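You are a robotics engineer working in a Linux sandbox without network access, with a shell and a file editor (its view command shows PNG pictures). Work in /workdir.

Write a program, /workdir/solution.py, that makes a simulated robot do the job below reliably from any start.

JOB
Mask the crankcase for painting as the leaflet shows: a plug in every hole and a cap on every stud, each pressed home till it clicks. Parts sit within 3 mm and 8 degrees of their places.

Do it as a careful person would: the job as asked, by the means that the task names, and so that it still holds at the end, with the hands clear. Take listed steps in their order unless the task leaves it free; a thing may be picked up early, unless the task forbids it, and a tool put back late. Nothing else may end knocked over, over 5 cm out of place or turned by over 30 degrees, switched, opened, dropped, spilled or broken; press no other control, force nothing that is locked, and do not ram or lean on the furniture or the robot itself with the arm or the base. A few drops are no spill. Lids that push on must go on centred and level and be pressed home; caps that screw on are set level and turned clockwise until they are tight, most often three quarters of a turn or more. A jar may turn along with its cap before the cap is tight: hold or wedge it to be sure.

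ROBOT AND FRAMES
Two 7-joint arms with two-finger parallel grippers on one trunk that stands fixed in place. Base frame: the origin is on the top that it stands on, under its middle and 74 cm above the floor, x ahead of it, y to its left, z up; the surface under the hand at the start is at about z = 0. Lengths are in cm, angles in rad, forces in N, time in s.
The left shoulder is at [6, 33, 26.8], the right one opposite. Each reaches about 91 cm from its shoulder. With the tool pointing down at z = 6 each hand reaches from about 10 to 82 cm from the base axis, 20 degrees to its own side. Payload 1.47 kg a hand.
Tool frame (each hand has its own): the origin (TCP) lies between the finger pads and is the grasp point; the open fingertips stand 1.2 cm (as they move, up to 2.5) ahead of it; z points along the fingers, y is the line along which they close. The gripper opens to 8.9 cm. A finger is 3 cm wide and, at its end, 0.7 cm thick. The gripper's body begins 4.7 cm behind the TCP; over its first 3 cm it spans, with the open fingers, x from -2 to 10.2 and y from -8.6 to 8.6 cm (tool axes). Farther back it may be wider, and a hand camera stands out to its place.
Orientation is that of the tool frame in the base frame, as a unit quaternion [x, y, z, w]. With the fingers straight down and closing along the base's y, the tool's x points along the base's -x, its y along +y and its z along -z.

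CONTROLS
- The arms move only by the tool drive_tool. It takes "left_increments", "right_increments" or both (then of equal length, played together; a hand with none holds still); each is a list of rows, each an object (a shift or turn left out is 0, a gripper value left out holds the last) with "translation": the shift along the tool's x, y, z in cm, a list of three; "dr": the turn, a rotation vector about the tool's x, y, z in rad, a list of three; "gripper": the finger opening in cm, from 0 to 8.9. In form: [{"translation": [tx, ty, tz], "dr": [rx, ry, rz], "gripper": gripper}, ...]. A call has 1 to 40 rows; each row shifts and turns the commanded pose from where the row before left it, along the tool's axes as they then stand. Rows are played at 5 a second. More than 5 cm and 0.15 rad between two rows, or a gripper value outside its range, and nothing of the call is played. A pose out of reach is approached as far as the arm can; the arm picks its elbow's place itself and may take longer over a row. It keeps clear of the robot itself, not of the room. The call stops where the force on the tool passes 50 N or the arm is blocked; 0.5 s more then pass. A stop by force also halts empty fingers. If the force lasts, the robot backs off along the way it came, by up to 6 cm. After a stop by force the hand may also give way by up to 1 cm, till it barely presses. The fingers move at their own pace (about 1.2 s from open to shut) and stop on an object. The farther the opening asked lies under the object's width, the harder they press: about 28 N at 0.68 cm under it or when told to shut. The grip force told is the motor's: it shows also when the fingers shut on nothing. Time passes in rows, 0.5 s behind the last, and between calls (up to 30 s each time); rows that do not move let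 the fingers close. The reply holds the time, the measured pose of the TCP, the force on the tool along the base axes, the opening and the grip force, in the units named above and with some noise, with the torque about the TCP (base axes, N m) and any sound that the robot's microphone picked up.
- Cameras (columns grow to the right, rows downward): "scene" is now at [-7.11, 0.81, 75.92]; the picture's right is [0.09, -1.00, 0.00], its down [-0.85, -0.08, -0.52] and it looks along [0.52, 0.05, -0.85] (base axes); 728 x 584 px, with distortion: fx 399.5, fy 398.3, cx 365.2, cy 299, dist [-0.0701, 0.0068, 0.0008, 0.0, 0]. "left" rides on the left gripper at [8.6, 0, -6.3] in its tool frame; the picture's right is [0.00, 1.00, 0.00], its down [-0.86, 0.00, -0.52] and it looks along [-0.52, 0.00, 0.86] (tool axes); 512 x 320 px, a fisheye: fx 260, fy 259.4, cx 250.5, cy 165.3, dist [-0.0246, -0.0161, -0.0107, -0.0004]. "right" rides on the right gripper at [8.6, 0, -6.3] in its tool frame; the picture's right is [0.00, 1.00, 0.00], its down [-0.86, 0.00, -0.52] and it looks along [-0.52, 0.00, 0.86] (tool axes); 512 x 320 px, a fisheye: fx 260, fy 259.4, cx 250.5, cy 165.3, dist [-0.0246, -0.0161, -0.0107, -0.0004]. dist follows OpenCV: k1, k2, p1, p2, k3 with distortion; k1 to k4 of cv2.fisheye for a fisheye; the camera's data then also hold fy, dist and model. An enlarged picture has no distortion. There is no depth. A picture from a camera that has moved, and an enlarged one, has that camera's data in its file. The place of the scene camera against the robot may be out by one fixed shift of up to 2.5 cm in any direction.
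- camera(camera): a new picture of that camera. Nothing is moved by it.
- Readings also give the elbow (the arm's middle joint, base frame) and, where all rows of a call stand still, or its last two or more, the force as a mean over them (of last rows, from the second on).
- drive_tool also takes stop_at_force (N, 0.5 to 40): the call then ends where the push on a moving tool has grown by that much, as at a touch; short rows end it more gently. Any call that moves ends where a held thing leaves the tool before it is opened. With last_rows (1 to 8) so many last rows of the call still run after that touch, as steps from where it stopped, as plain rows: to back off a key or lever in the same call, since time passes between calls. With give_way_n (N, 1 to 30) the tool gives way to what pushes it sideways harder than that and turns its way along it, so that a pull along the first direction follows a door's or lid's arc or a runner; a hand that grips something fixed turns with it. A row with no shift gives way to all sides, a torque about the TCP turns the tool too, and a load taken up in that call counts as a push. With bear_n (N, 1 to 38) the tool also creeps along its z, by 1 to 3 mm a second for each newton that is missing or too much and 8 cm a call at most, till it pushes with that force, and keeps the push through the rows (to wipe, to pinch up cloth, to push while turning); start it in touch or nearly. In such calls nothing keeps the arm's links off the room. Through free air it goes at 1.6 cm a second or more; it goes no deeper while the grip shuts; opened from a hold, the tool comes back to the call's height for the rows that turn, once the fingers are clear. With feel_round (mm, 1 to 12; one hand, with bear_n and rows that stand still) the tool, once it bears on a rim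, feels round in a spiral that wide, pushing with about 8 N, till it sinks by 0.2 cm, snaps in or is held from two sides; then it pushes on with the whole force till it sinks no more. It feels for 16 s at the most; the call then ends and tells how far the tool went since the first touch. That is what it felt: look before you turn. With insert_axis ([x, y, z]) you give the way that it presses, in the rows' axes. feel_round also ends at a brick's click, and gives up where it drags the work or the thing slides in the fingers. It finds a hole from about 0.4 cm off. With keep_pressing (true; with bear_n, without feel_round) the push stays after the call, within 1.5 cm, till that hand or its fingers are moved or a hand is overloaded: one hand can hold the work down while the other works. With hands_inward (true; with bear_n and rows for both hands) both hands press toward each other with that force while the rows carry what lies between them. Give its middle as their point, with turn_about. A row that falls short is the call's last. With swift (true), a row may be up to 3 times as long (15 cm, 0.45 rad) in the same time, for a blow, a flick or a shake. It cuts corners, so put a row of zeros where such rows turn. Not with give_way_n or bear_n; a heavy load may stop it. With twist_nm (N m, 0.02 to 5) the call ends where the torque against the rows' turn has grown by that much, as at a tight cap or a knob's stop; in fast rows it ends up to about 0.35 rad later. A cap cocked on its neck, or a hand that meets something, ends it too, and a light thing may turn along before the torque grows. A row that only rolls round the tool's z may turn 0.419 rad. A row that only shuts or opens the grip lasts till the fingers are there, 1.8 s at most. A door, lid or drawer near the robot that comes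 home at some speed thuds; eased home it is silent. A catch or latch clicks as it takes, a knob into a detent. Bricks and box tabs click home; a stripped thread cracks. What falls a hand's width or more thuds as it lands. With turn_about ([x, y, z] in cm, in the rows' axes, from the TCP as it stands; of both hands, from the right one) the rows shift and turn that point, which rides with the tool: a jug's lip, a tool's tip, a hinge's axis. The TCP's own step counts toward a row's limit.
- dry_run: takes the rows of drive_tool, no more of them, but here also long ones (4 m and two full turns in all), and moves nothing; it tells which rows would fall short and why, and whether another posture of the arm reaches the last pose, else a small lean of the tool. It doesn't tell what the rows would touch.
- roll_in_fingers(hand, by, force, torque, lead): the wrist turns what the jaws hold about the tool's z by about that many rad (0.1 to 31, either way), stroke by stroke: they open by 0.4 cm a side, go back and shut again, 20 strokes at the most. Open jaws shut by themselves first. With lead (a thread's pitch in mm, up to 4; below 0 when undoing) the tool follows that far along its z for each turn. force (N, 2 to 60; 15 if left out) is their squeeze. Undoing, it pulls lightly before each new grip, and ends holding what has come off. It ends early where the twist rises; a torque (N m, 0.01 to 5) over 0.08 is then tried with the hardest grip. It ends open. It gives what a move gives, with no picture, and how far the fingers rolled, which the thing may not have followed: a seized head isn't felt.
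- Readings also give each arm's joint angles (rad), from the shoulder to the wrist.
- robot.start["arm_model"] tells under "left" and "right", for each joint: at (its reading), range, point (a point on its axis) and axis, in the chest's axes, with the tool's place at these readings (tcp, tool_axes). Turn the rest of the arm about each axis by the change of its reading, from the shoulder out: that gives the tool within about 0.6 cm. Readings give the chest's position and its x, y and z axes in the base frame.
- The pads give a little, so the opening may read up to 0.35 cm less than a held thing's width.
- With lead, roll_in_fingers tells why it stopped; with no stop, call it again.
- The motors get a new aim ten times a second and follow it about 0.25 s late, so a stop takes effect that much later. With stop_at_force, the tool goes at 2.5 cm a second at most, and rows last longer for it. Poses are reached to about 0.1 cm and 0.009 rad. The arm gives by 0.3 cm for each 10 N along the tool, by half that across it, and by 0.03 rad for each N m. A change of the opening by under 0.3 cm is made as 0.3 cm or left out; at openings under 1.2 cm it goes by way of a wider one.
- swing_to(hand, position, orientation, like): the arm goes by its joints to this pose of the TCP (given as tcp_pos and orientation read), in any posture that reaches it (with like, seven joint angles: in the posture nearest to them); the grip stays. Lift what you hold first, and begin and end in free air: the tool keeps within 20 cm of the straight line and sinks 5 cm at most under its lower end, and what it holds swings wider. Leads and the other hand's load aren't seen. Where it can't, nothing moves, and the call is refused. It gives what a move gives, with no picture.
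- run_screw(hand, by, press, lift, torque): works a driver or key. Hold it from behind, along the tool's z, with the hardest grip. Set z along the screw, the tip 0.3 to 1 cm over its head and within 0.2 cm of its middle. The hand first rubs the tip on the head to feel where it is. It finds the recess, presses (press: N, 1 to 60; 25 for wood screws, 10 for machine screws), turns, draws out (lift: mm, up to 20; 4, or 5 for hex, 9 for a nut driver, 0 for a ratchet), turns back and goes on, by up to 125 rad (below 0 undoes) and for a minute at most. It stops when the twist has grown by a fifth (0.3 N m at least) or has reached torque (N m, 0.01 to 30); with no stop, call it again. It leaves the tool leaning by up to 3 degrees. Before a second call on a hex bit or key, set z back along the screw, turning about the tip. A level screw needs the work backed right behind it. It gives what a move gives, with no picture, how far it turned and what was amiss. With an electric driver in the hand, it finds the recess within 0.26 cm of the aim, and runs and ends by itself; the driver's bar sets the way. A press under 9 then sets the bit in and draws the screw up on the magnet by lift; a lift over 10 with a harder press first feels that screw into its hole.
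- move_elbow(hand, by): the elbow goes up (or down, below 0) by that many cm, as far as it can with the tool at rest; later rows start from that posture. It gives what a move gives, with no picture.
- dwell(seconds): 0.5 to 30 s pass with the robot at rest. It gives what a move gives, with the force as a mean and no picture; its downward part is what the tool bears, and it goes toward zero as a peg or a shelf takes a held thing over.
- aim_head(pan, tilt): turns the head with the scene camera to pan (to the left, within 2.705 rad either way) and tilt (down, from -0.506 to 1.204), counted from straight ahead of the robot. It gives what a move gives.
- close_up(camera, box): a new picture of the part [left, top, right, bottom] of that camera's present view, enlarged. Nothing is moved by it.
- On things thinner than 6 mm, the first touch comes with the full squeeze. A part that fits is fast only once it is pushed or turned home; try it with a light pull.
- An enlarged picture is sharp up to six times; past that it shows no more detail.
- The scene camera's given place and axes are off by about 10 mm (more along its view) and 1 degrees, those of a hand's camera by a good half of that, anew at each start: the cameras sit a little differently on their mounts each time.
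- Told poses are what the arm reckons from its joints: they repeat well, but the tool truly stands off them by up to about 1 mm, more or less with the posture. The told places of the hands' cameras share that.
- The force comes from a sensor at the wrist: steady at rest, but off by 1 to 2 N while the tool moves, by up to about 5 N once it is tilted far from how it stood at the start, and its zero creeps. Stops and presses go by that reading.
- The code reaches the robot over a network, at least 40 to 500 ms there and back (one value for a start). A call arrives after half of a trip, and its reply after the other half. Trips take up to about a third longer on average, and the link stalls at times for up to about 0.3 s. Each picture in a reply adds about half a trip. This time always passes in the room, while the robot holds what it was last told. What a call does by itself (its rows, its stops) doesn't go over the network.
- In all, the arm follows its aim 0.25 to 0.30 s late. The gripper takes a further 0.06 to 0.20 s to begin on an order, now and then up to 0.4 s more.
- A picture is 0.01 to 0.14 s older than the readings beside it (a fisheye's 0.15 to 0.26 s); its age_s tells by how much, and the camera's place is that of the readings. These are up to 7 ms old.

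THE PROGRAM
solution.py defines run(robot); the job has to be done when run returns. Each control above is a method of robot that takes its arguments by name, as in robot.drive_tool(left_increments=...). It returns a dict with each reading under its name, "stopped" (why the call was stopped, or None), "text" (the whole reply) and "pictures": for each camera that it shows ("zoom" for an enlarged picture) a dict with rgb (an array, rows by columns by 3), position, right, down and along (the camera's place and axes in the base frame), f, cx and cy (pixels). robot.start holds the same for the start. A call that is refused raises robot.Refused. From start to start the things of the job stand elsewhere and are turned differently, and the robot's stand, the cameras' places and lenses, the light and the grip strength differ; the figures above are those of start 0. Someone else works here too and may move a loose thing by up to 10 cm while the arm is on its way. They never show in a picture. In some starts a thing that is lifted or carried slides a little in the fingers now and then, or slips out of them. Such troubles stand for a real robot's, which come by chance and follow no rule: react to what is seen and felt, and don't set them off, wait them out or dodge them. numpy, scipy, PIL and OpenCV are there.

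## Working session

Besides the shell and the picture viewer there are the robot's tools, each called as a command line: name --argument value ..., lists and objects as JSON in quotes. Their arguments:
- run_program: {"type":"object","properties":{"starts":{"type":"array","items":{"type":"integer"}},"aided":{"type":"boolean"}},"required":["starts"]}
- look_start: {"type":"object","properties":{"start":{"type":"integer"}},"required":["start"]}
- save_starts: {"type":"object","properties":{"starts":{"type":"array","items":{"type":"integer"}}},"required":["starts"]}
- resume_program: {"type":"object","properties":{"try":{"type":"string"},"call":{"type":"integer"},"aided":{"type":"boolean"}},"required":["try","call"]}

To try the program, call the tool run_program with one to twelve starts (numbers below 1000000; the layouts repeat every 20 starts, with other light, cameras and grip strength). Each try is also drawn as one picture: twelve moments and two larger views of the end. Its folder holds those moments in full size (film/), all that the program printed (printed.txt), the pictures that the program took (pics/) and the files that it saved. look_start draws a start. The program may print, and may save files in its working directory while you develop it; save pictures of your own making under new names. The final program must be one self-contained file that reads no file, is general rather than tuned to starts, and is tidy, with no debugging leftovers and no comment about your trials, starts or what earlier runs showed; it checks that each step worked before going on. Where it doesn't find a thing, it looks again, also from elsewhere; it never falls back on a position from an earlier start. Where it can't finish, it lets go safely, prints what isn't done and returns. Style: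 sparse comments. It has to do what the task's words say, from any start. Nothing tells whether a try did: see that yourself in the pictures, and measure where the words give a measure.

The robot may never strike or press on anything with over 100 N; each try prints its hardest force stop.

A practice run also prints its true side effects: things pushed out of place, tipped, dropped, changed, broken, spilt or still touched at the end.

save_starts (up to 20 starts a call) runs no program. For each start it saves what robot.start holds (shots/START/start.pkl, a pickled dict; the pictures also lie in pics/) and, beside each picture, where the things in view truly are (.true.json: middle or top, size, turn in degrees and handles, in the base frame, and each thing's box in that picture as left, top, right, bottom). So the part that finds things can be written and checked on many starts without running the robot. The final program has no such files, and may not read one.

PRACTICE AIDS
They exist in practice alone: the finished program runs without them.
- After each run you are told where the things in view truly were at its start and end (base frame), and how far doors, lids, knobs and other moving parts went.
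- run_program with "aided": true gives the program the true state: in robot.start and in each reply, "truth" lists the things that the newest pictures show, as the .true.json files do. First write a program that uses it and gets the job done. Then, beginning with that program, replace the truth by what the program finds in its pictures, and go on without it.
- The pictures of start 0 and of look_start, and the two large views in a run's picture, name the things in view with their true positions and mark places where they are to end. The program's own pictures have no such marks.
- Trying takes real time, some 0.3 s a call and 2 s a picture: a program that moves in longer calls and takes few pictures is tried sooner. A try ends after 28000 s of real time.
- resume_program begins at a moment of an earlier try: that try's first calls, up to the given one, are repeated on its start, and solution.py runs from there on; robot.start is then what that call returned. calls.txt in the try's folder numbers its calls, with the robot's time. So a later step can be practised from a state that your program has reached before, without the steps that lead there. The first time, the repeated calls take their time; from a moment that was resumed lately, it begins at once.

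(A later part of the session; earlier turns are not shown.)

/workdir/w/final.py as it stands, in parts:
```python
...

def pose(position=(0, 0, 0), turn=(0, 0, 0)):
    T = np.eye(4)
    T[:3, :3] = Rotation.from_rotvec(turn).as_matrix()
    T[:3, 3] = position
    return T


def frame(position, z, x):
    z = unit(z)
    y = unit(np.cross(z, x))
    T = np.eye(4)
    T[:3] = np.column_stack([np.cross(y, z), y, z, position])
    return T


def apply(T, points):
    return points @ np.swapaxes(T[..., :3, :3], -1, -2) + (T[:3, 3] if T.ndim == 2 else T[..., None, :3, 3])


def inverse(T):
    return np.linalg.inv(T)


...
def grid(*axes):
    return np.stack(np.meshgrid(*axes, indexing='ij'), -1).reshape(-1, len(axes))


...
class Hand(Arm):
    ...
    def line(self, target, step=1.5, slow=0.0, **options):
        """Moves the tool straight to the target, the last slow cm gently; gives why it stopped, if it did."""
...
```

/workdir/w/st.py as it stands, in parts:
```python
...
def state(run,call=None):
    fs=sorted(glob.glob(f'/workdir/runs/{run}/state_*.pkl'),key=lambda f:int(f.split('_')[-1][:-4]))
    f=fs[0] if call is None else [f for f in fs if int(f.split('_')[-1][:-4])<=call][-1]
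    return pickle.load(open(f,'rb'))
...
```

View /workdir/w/m.png

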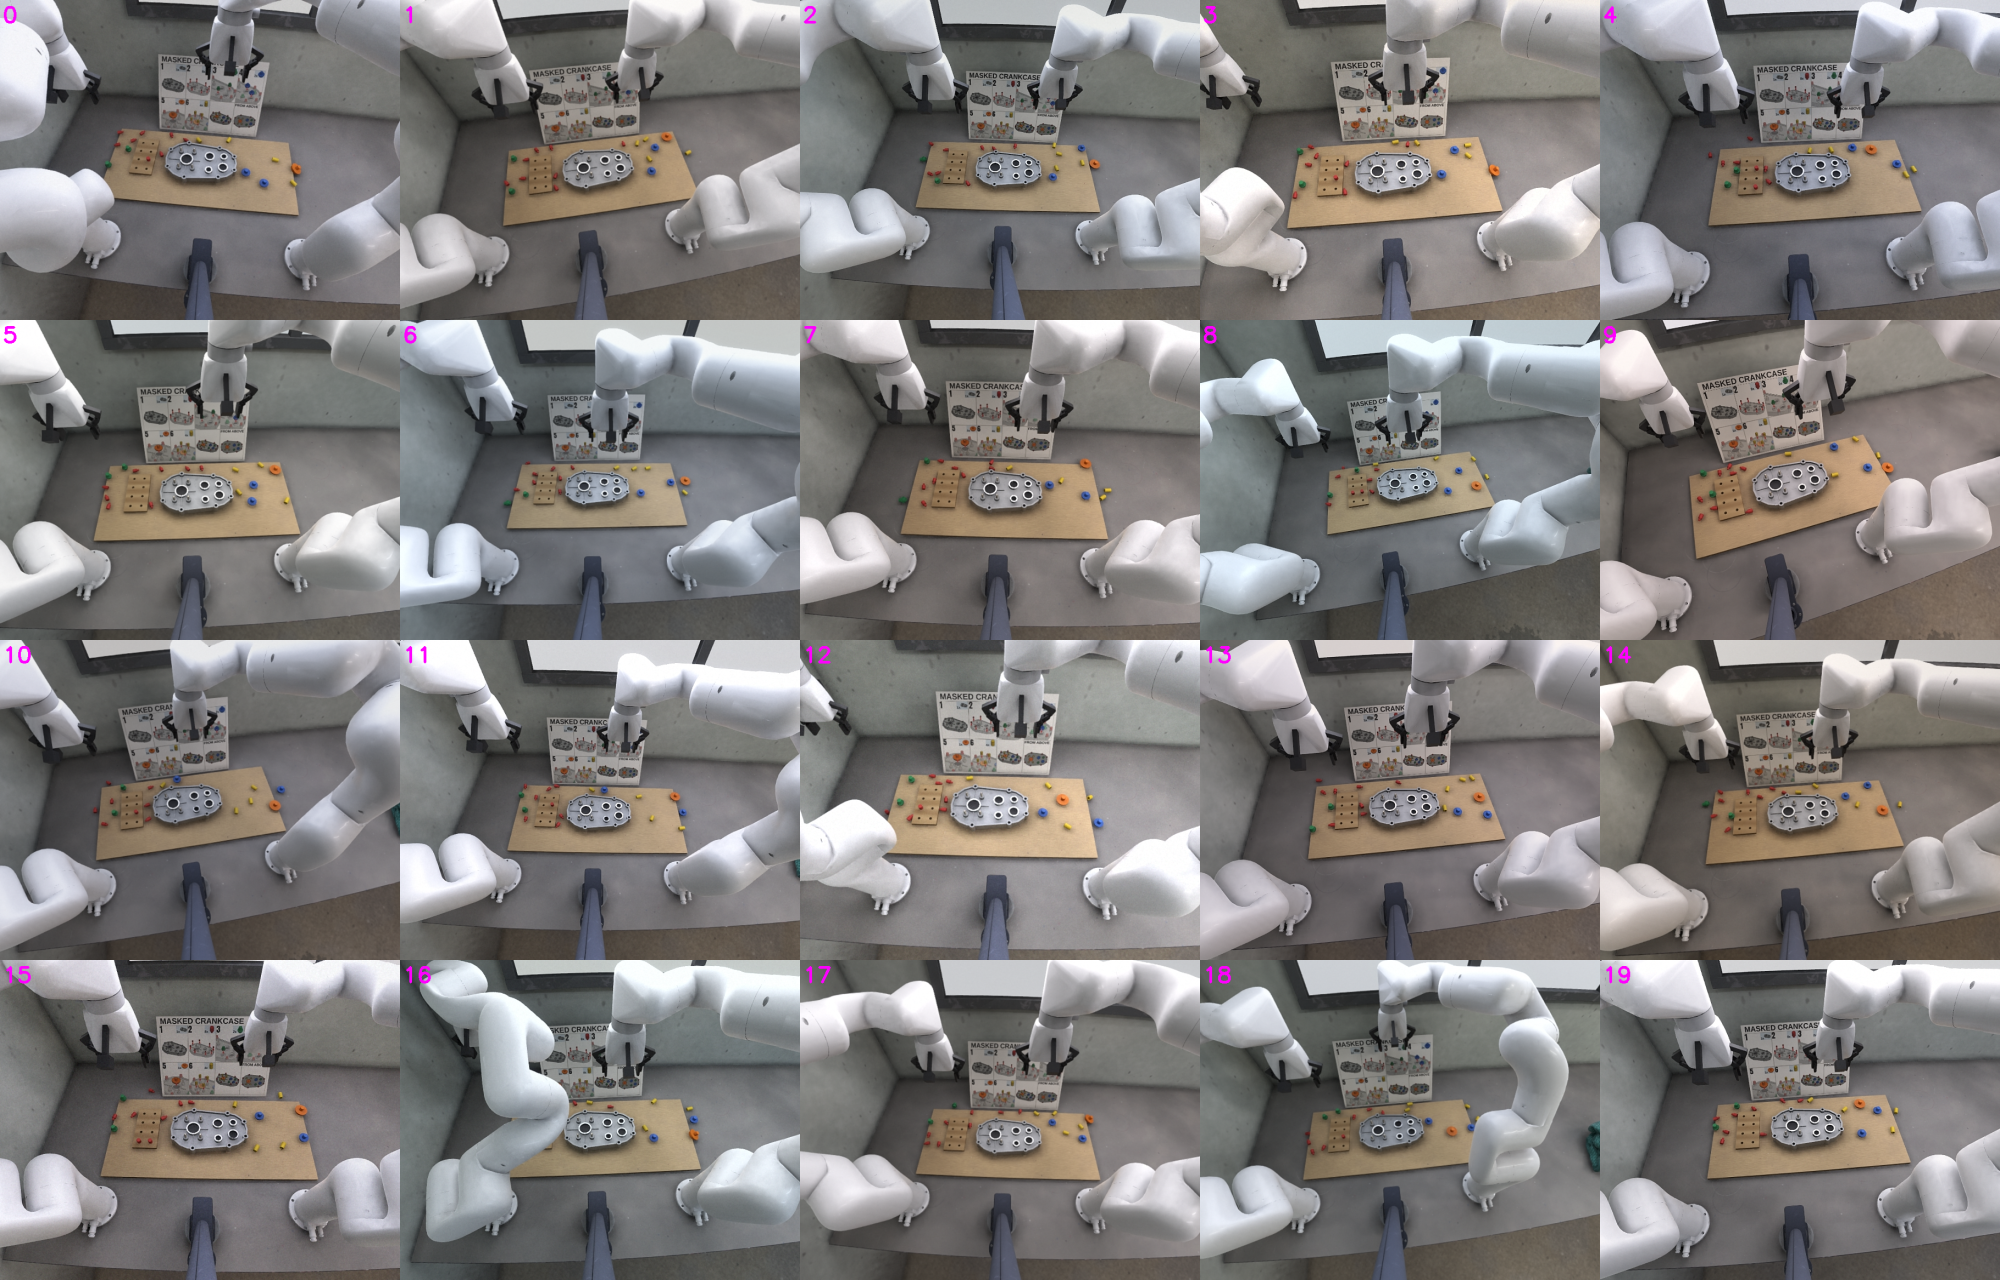

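```bash
cd /workdir/w; cat > t52.py <<'E'
from st import *
ims=[]
for n in (66,67,68,69,70,72):
    d=state(f'029_start{n}'); L=d['lens']; T=frame(L['position'],L['along'],L['right'])@d['mount']
    step=.25; xs=np.arange(60,-60,-step); ys=np.arange(90,-110,-step)
    P=apply(d['board'],grid(xs,ys,[0])); Yc=apply(inverse(T),P); nn=Yc[:,:2]/Yc[:,2:]; k=L['dist']; r2=(nn**2).sum(1,keepdims=True)
    U=(nn*(1+k[0]*r2+k[1]*r2**2)*[L['f'],L['fy']]+[L['cx'],L['cy']]).reshape(len(xs),len(ys),2).astype(np.float32)
    im=cv2.remap(L['rgb'][...,::-1].copy(),U[...,0],U[...,1],cv2.INTER_LINEAR)
    im=cv2.convertScaleAbs(im,alpha=1.5)
    for x in range(-50,60,10): cv2.line(im,(0,int((60-x)/step)),(30,int((60-x)/step)),(0,255,255)); cv2.putText(im,str(x),(32,int((60-x)/step)+4),0,.4,(0,255,255))
    for y in range(-100,90,10): cv2.line(im,(int((90-y)/step),0),(int((90-y)/step),20),(0,255,255)); cv2.putText(im,str(y),(int((90-y)/step)-10,32),0,.4,(0,255,255))
    h=d['half']; cv2.rectangle(im,(int((90-h[1]-22)/step),int((60-h[0]-18)/step)),(int((90+h[1]+22)/step),479),(255,0,255))
    cv2.putText(im,f"{n} {d['board'][:2,3]}",(300,470),0,.6,(0,255,255)); ims.append(im)
cv2.imwrite('m.png',np.vstack([np.hstack(ims[i:i+2]) for i in range(0,6,2)]))
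E
python3 t52.py
```

```text
(no output)
```

View /workdir/w/m.png

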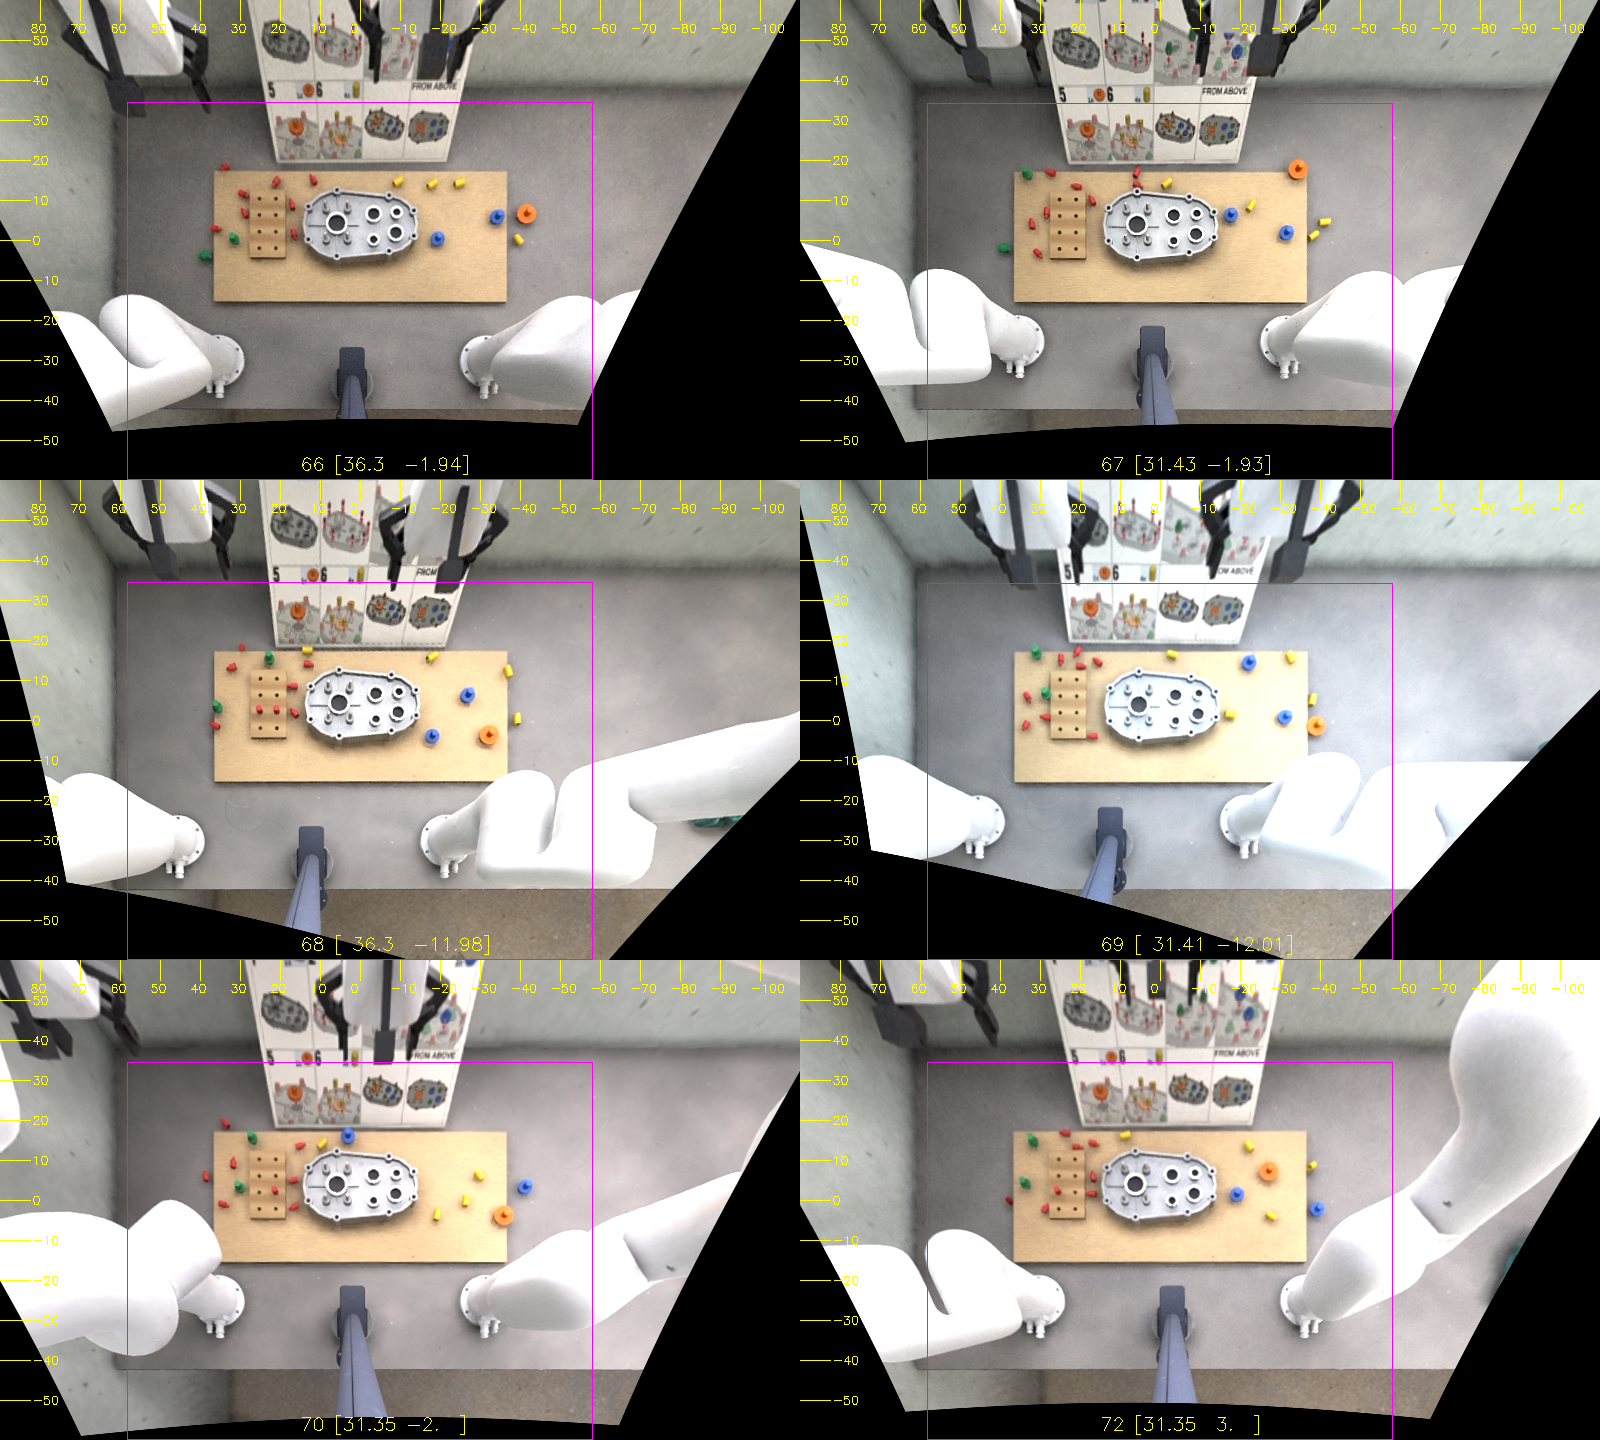

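```bash
cd /workdir/w; sed -n 563,592p ../runs/030_start87/calls.txt | tr '\n' ';'; python3 show.py 030_start87 3 500 -1 559 566 579 584 590; cp m.png m1.png; python3 - <<'E'
import json,cv2,numpy as np
from st import *
d=state('029_start67'); L=d['lens']; T=frame(L['position'],L['along'],L['right'])@d['mount']
step=.2; zs=np.arange(70,-5,-step); ys=np.arange(70,-70,-step)
G=grid(zs,ys); P=apply(d['board'],np.c_[0*G[:,0]+37.7,G[:,1],G[:,0]]); Yc=apply(inverse(T),P); nn=Yc[:,:2]/Yc[:,2:]; k=L['dist']; r2=(nn**2).sum(1,keepdims=True)
U=(nn*(1+k[0]*r2+k[1]*r2**2)*[L['f'],L['fy']]+[L['cx'],L['cy']]).reshape(len(zs),len(ys),2).astype(np.float32)
import glob
f=sorted(glob.glob('../runs/029_start67/film/*.png'))[-1]; src=cv2.imread(f); print(src.shape,L['rgb'].shape)
im=cv2.remap(src,U[...,0],U[...,1],cv2.INTER_LINEAR); im=cv2.convertScaleAbs(im,alpha=1.6)
for z in range(0,70,10): cv2.putText(im,'-'+str(z),(0,int((70-z)/step)+4),0,.5,(0,255,255))
a=cv2.imread('m1.png'); a[500:875,1000:1500]=cv2.resize(im,(500,375)); cv2.imwrite('m.png',a)
E
```

```text
563 799.3 s drive_tool;564 800.7 s swing_to;565 801.8 s dwell;566 801.9 s close_up;567 803.6 s drive_tool;568 806.2 s drive_tool;569 807.6 s drive_tool;570 809.0 s drive_tool;571 810.1 s drive_tool;572 811.1 s swing_to;573 812.4 s swing_to;574 813.8 s drive_tool;575 815.4 s swing_to;576 817.0 s swing_to;577 817.1 s close_up;578 817.3 s close_up;579 817.4 s close_up;580 819.5 s swing_to;581 820.9 s swing_to;582 822.3 s swing_to;583 823.4 s dwell;584 823.5 s close_up;585 825.7 s swing_to;586 827.6 s swing_to;587 829.3 s swing_to;588 831.1 s swing_to;589 832.2 s dwell;590 832.3 s close_up;591 840.5 s swing_to;592 842.0 s swing_to;(400, 640, 3) (584, 728, 3)
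```

View /workdir/w/m.png

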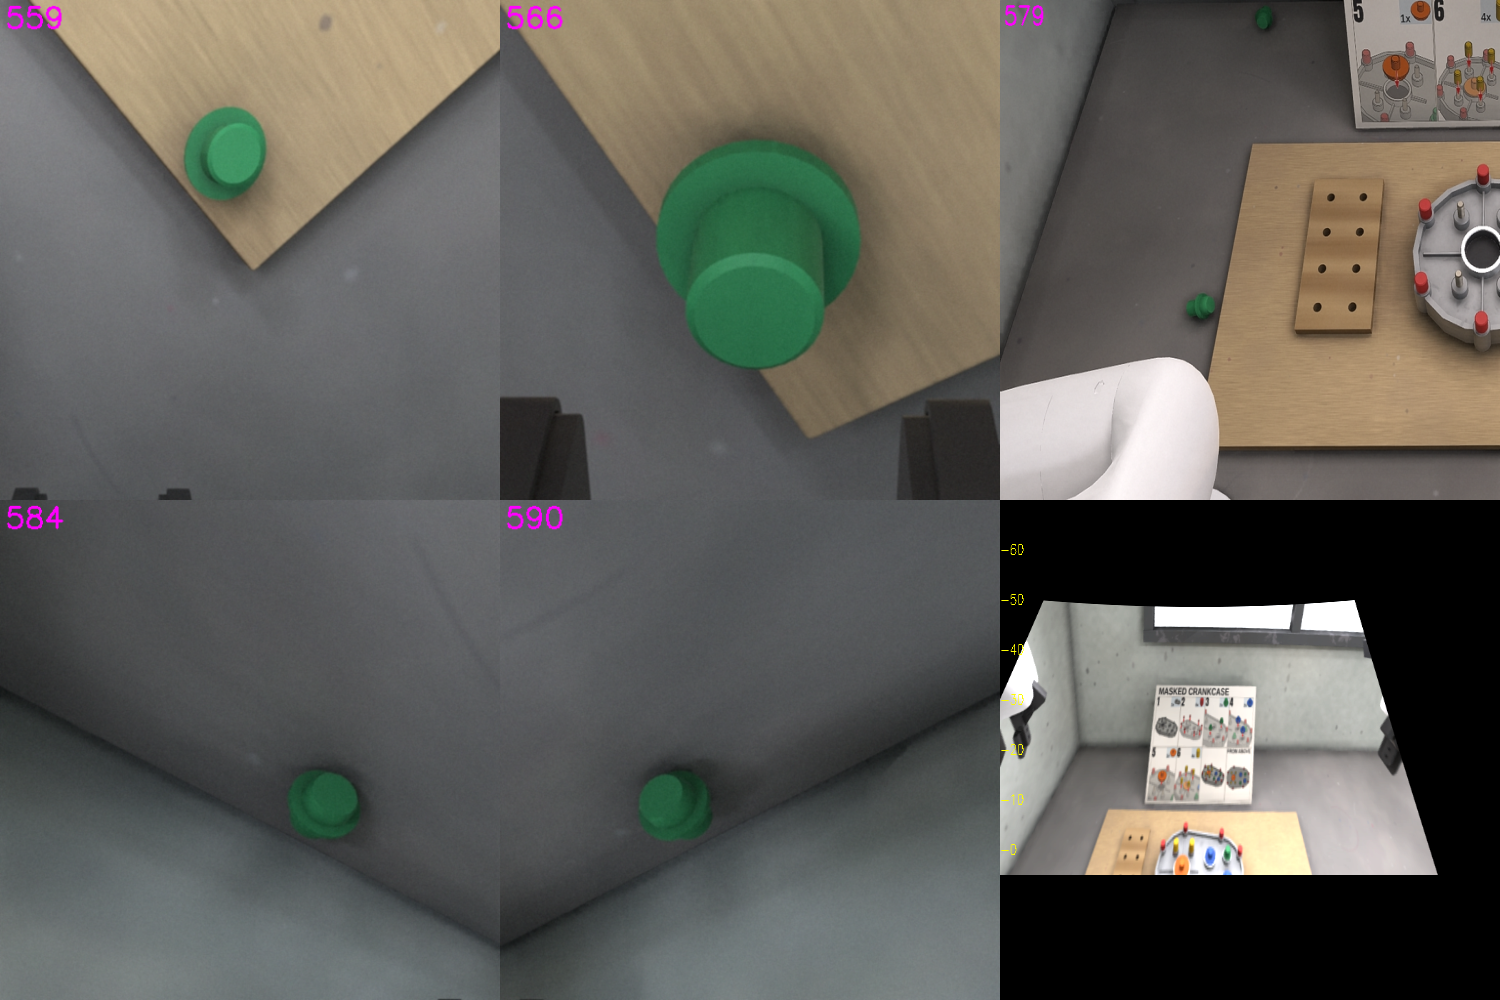

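```bash
cd /workdir/w; python3 - <<'E'
import json,cv2,numpy as np
from st import *
ims=[]
for n in (67,72):
    d=state(f'029_start{n}'); L=d['lens']; T=frame(L['position'],L['along'],L['right'])@d['mount']
    step=.2; zs=np.arange(70,-5,-step); ys=np.arange(70,-70,-step)
    G=grid(zs,ys); P=apply(d['board'],np.c_[0*G[:,0]+37.7,G[:,1],G[:,0]]); Yc=apply(inverse(T),P); nn=Yc[:,:2]/Yc[:,2:]; k=L['dist']; r2=(nn**2).sum(1,keepdims=True)
    U=(nn*(1+k[0]*r2+k[1]*r2**2)*[L['f'],L['fy']]+[L['cx'],L['cy']]).reshape(len(zs),len(ys),2).astype(np.float32)
    im=cv2.remap(L['rgb'][...,::-1].copy(),U[...,0],U[...,1],cv2.INTER_LINEAR); im=cv2.convertScaleAbs(im,alpha=1.6)
    for z in range(0,70,10): cv2.putText(im,'-'+str(z),(0,int((70-z)/step)+4),0,.5,(0,255,255))
    ims.append(im)
cv2.imwrite('m.png',np.hstack(ims))
E
```

```text
(no output)
```

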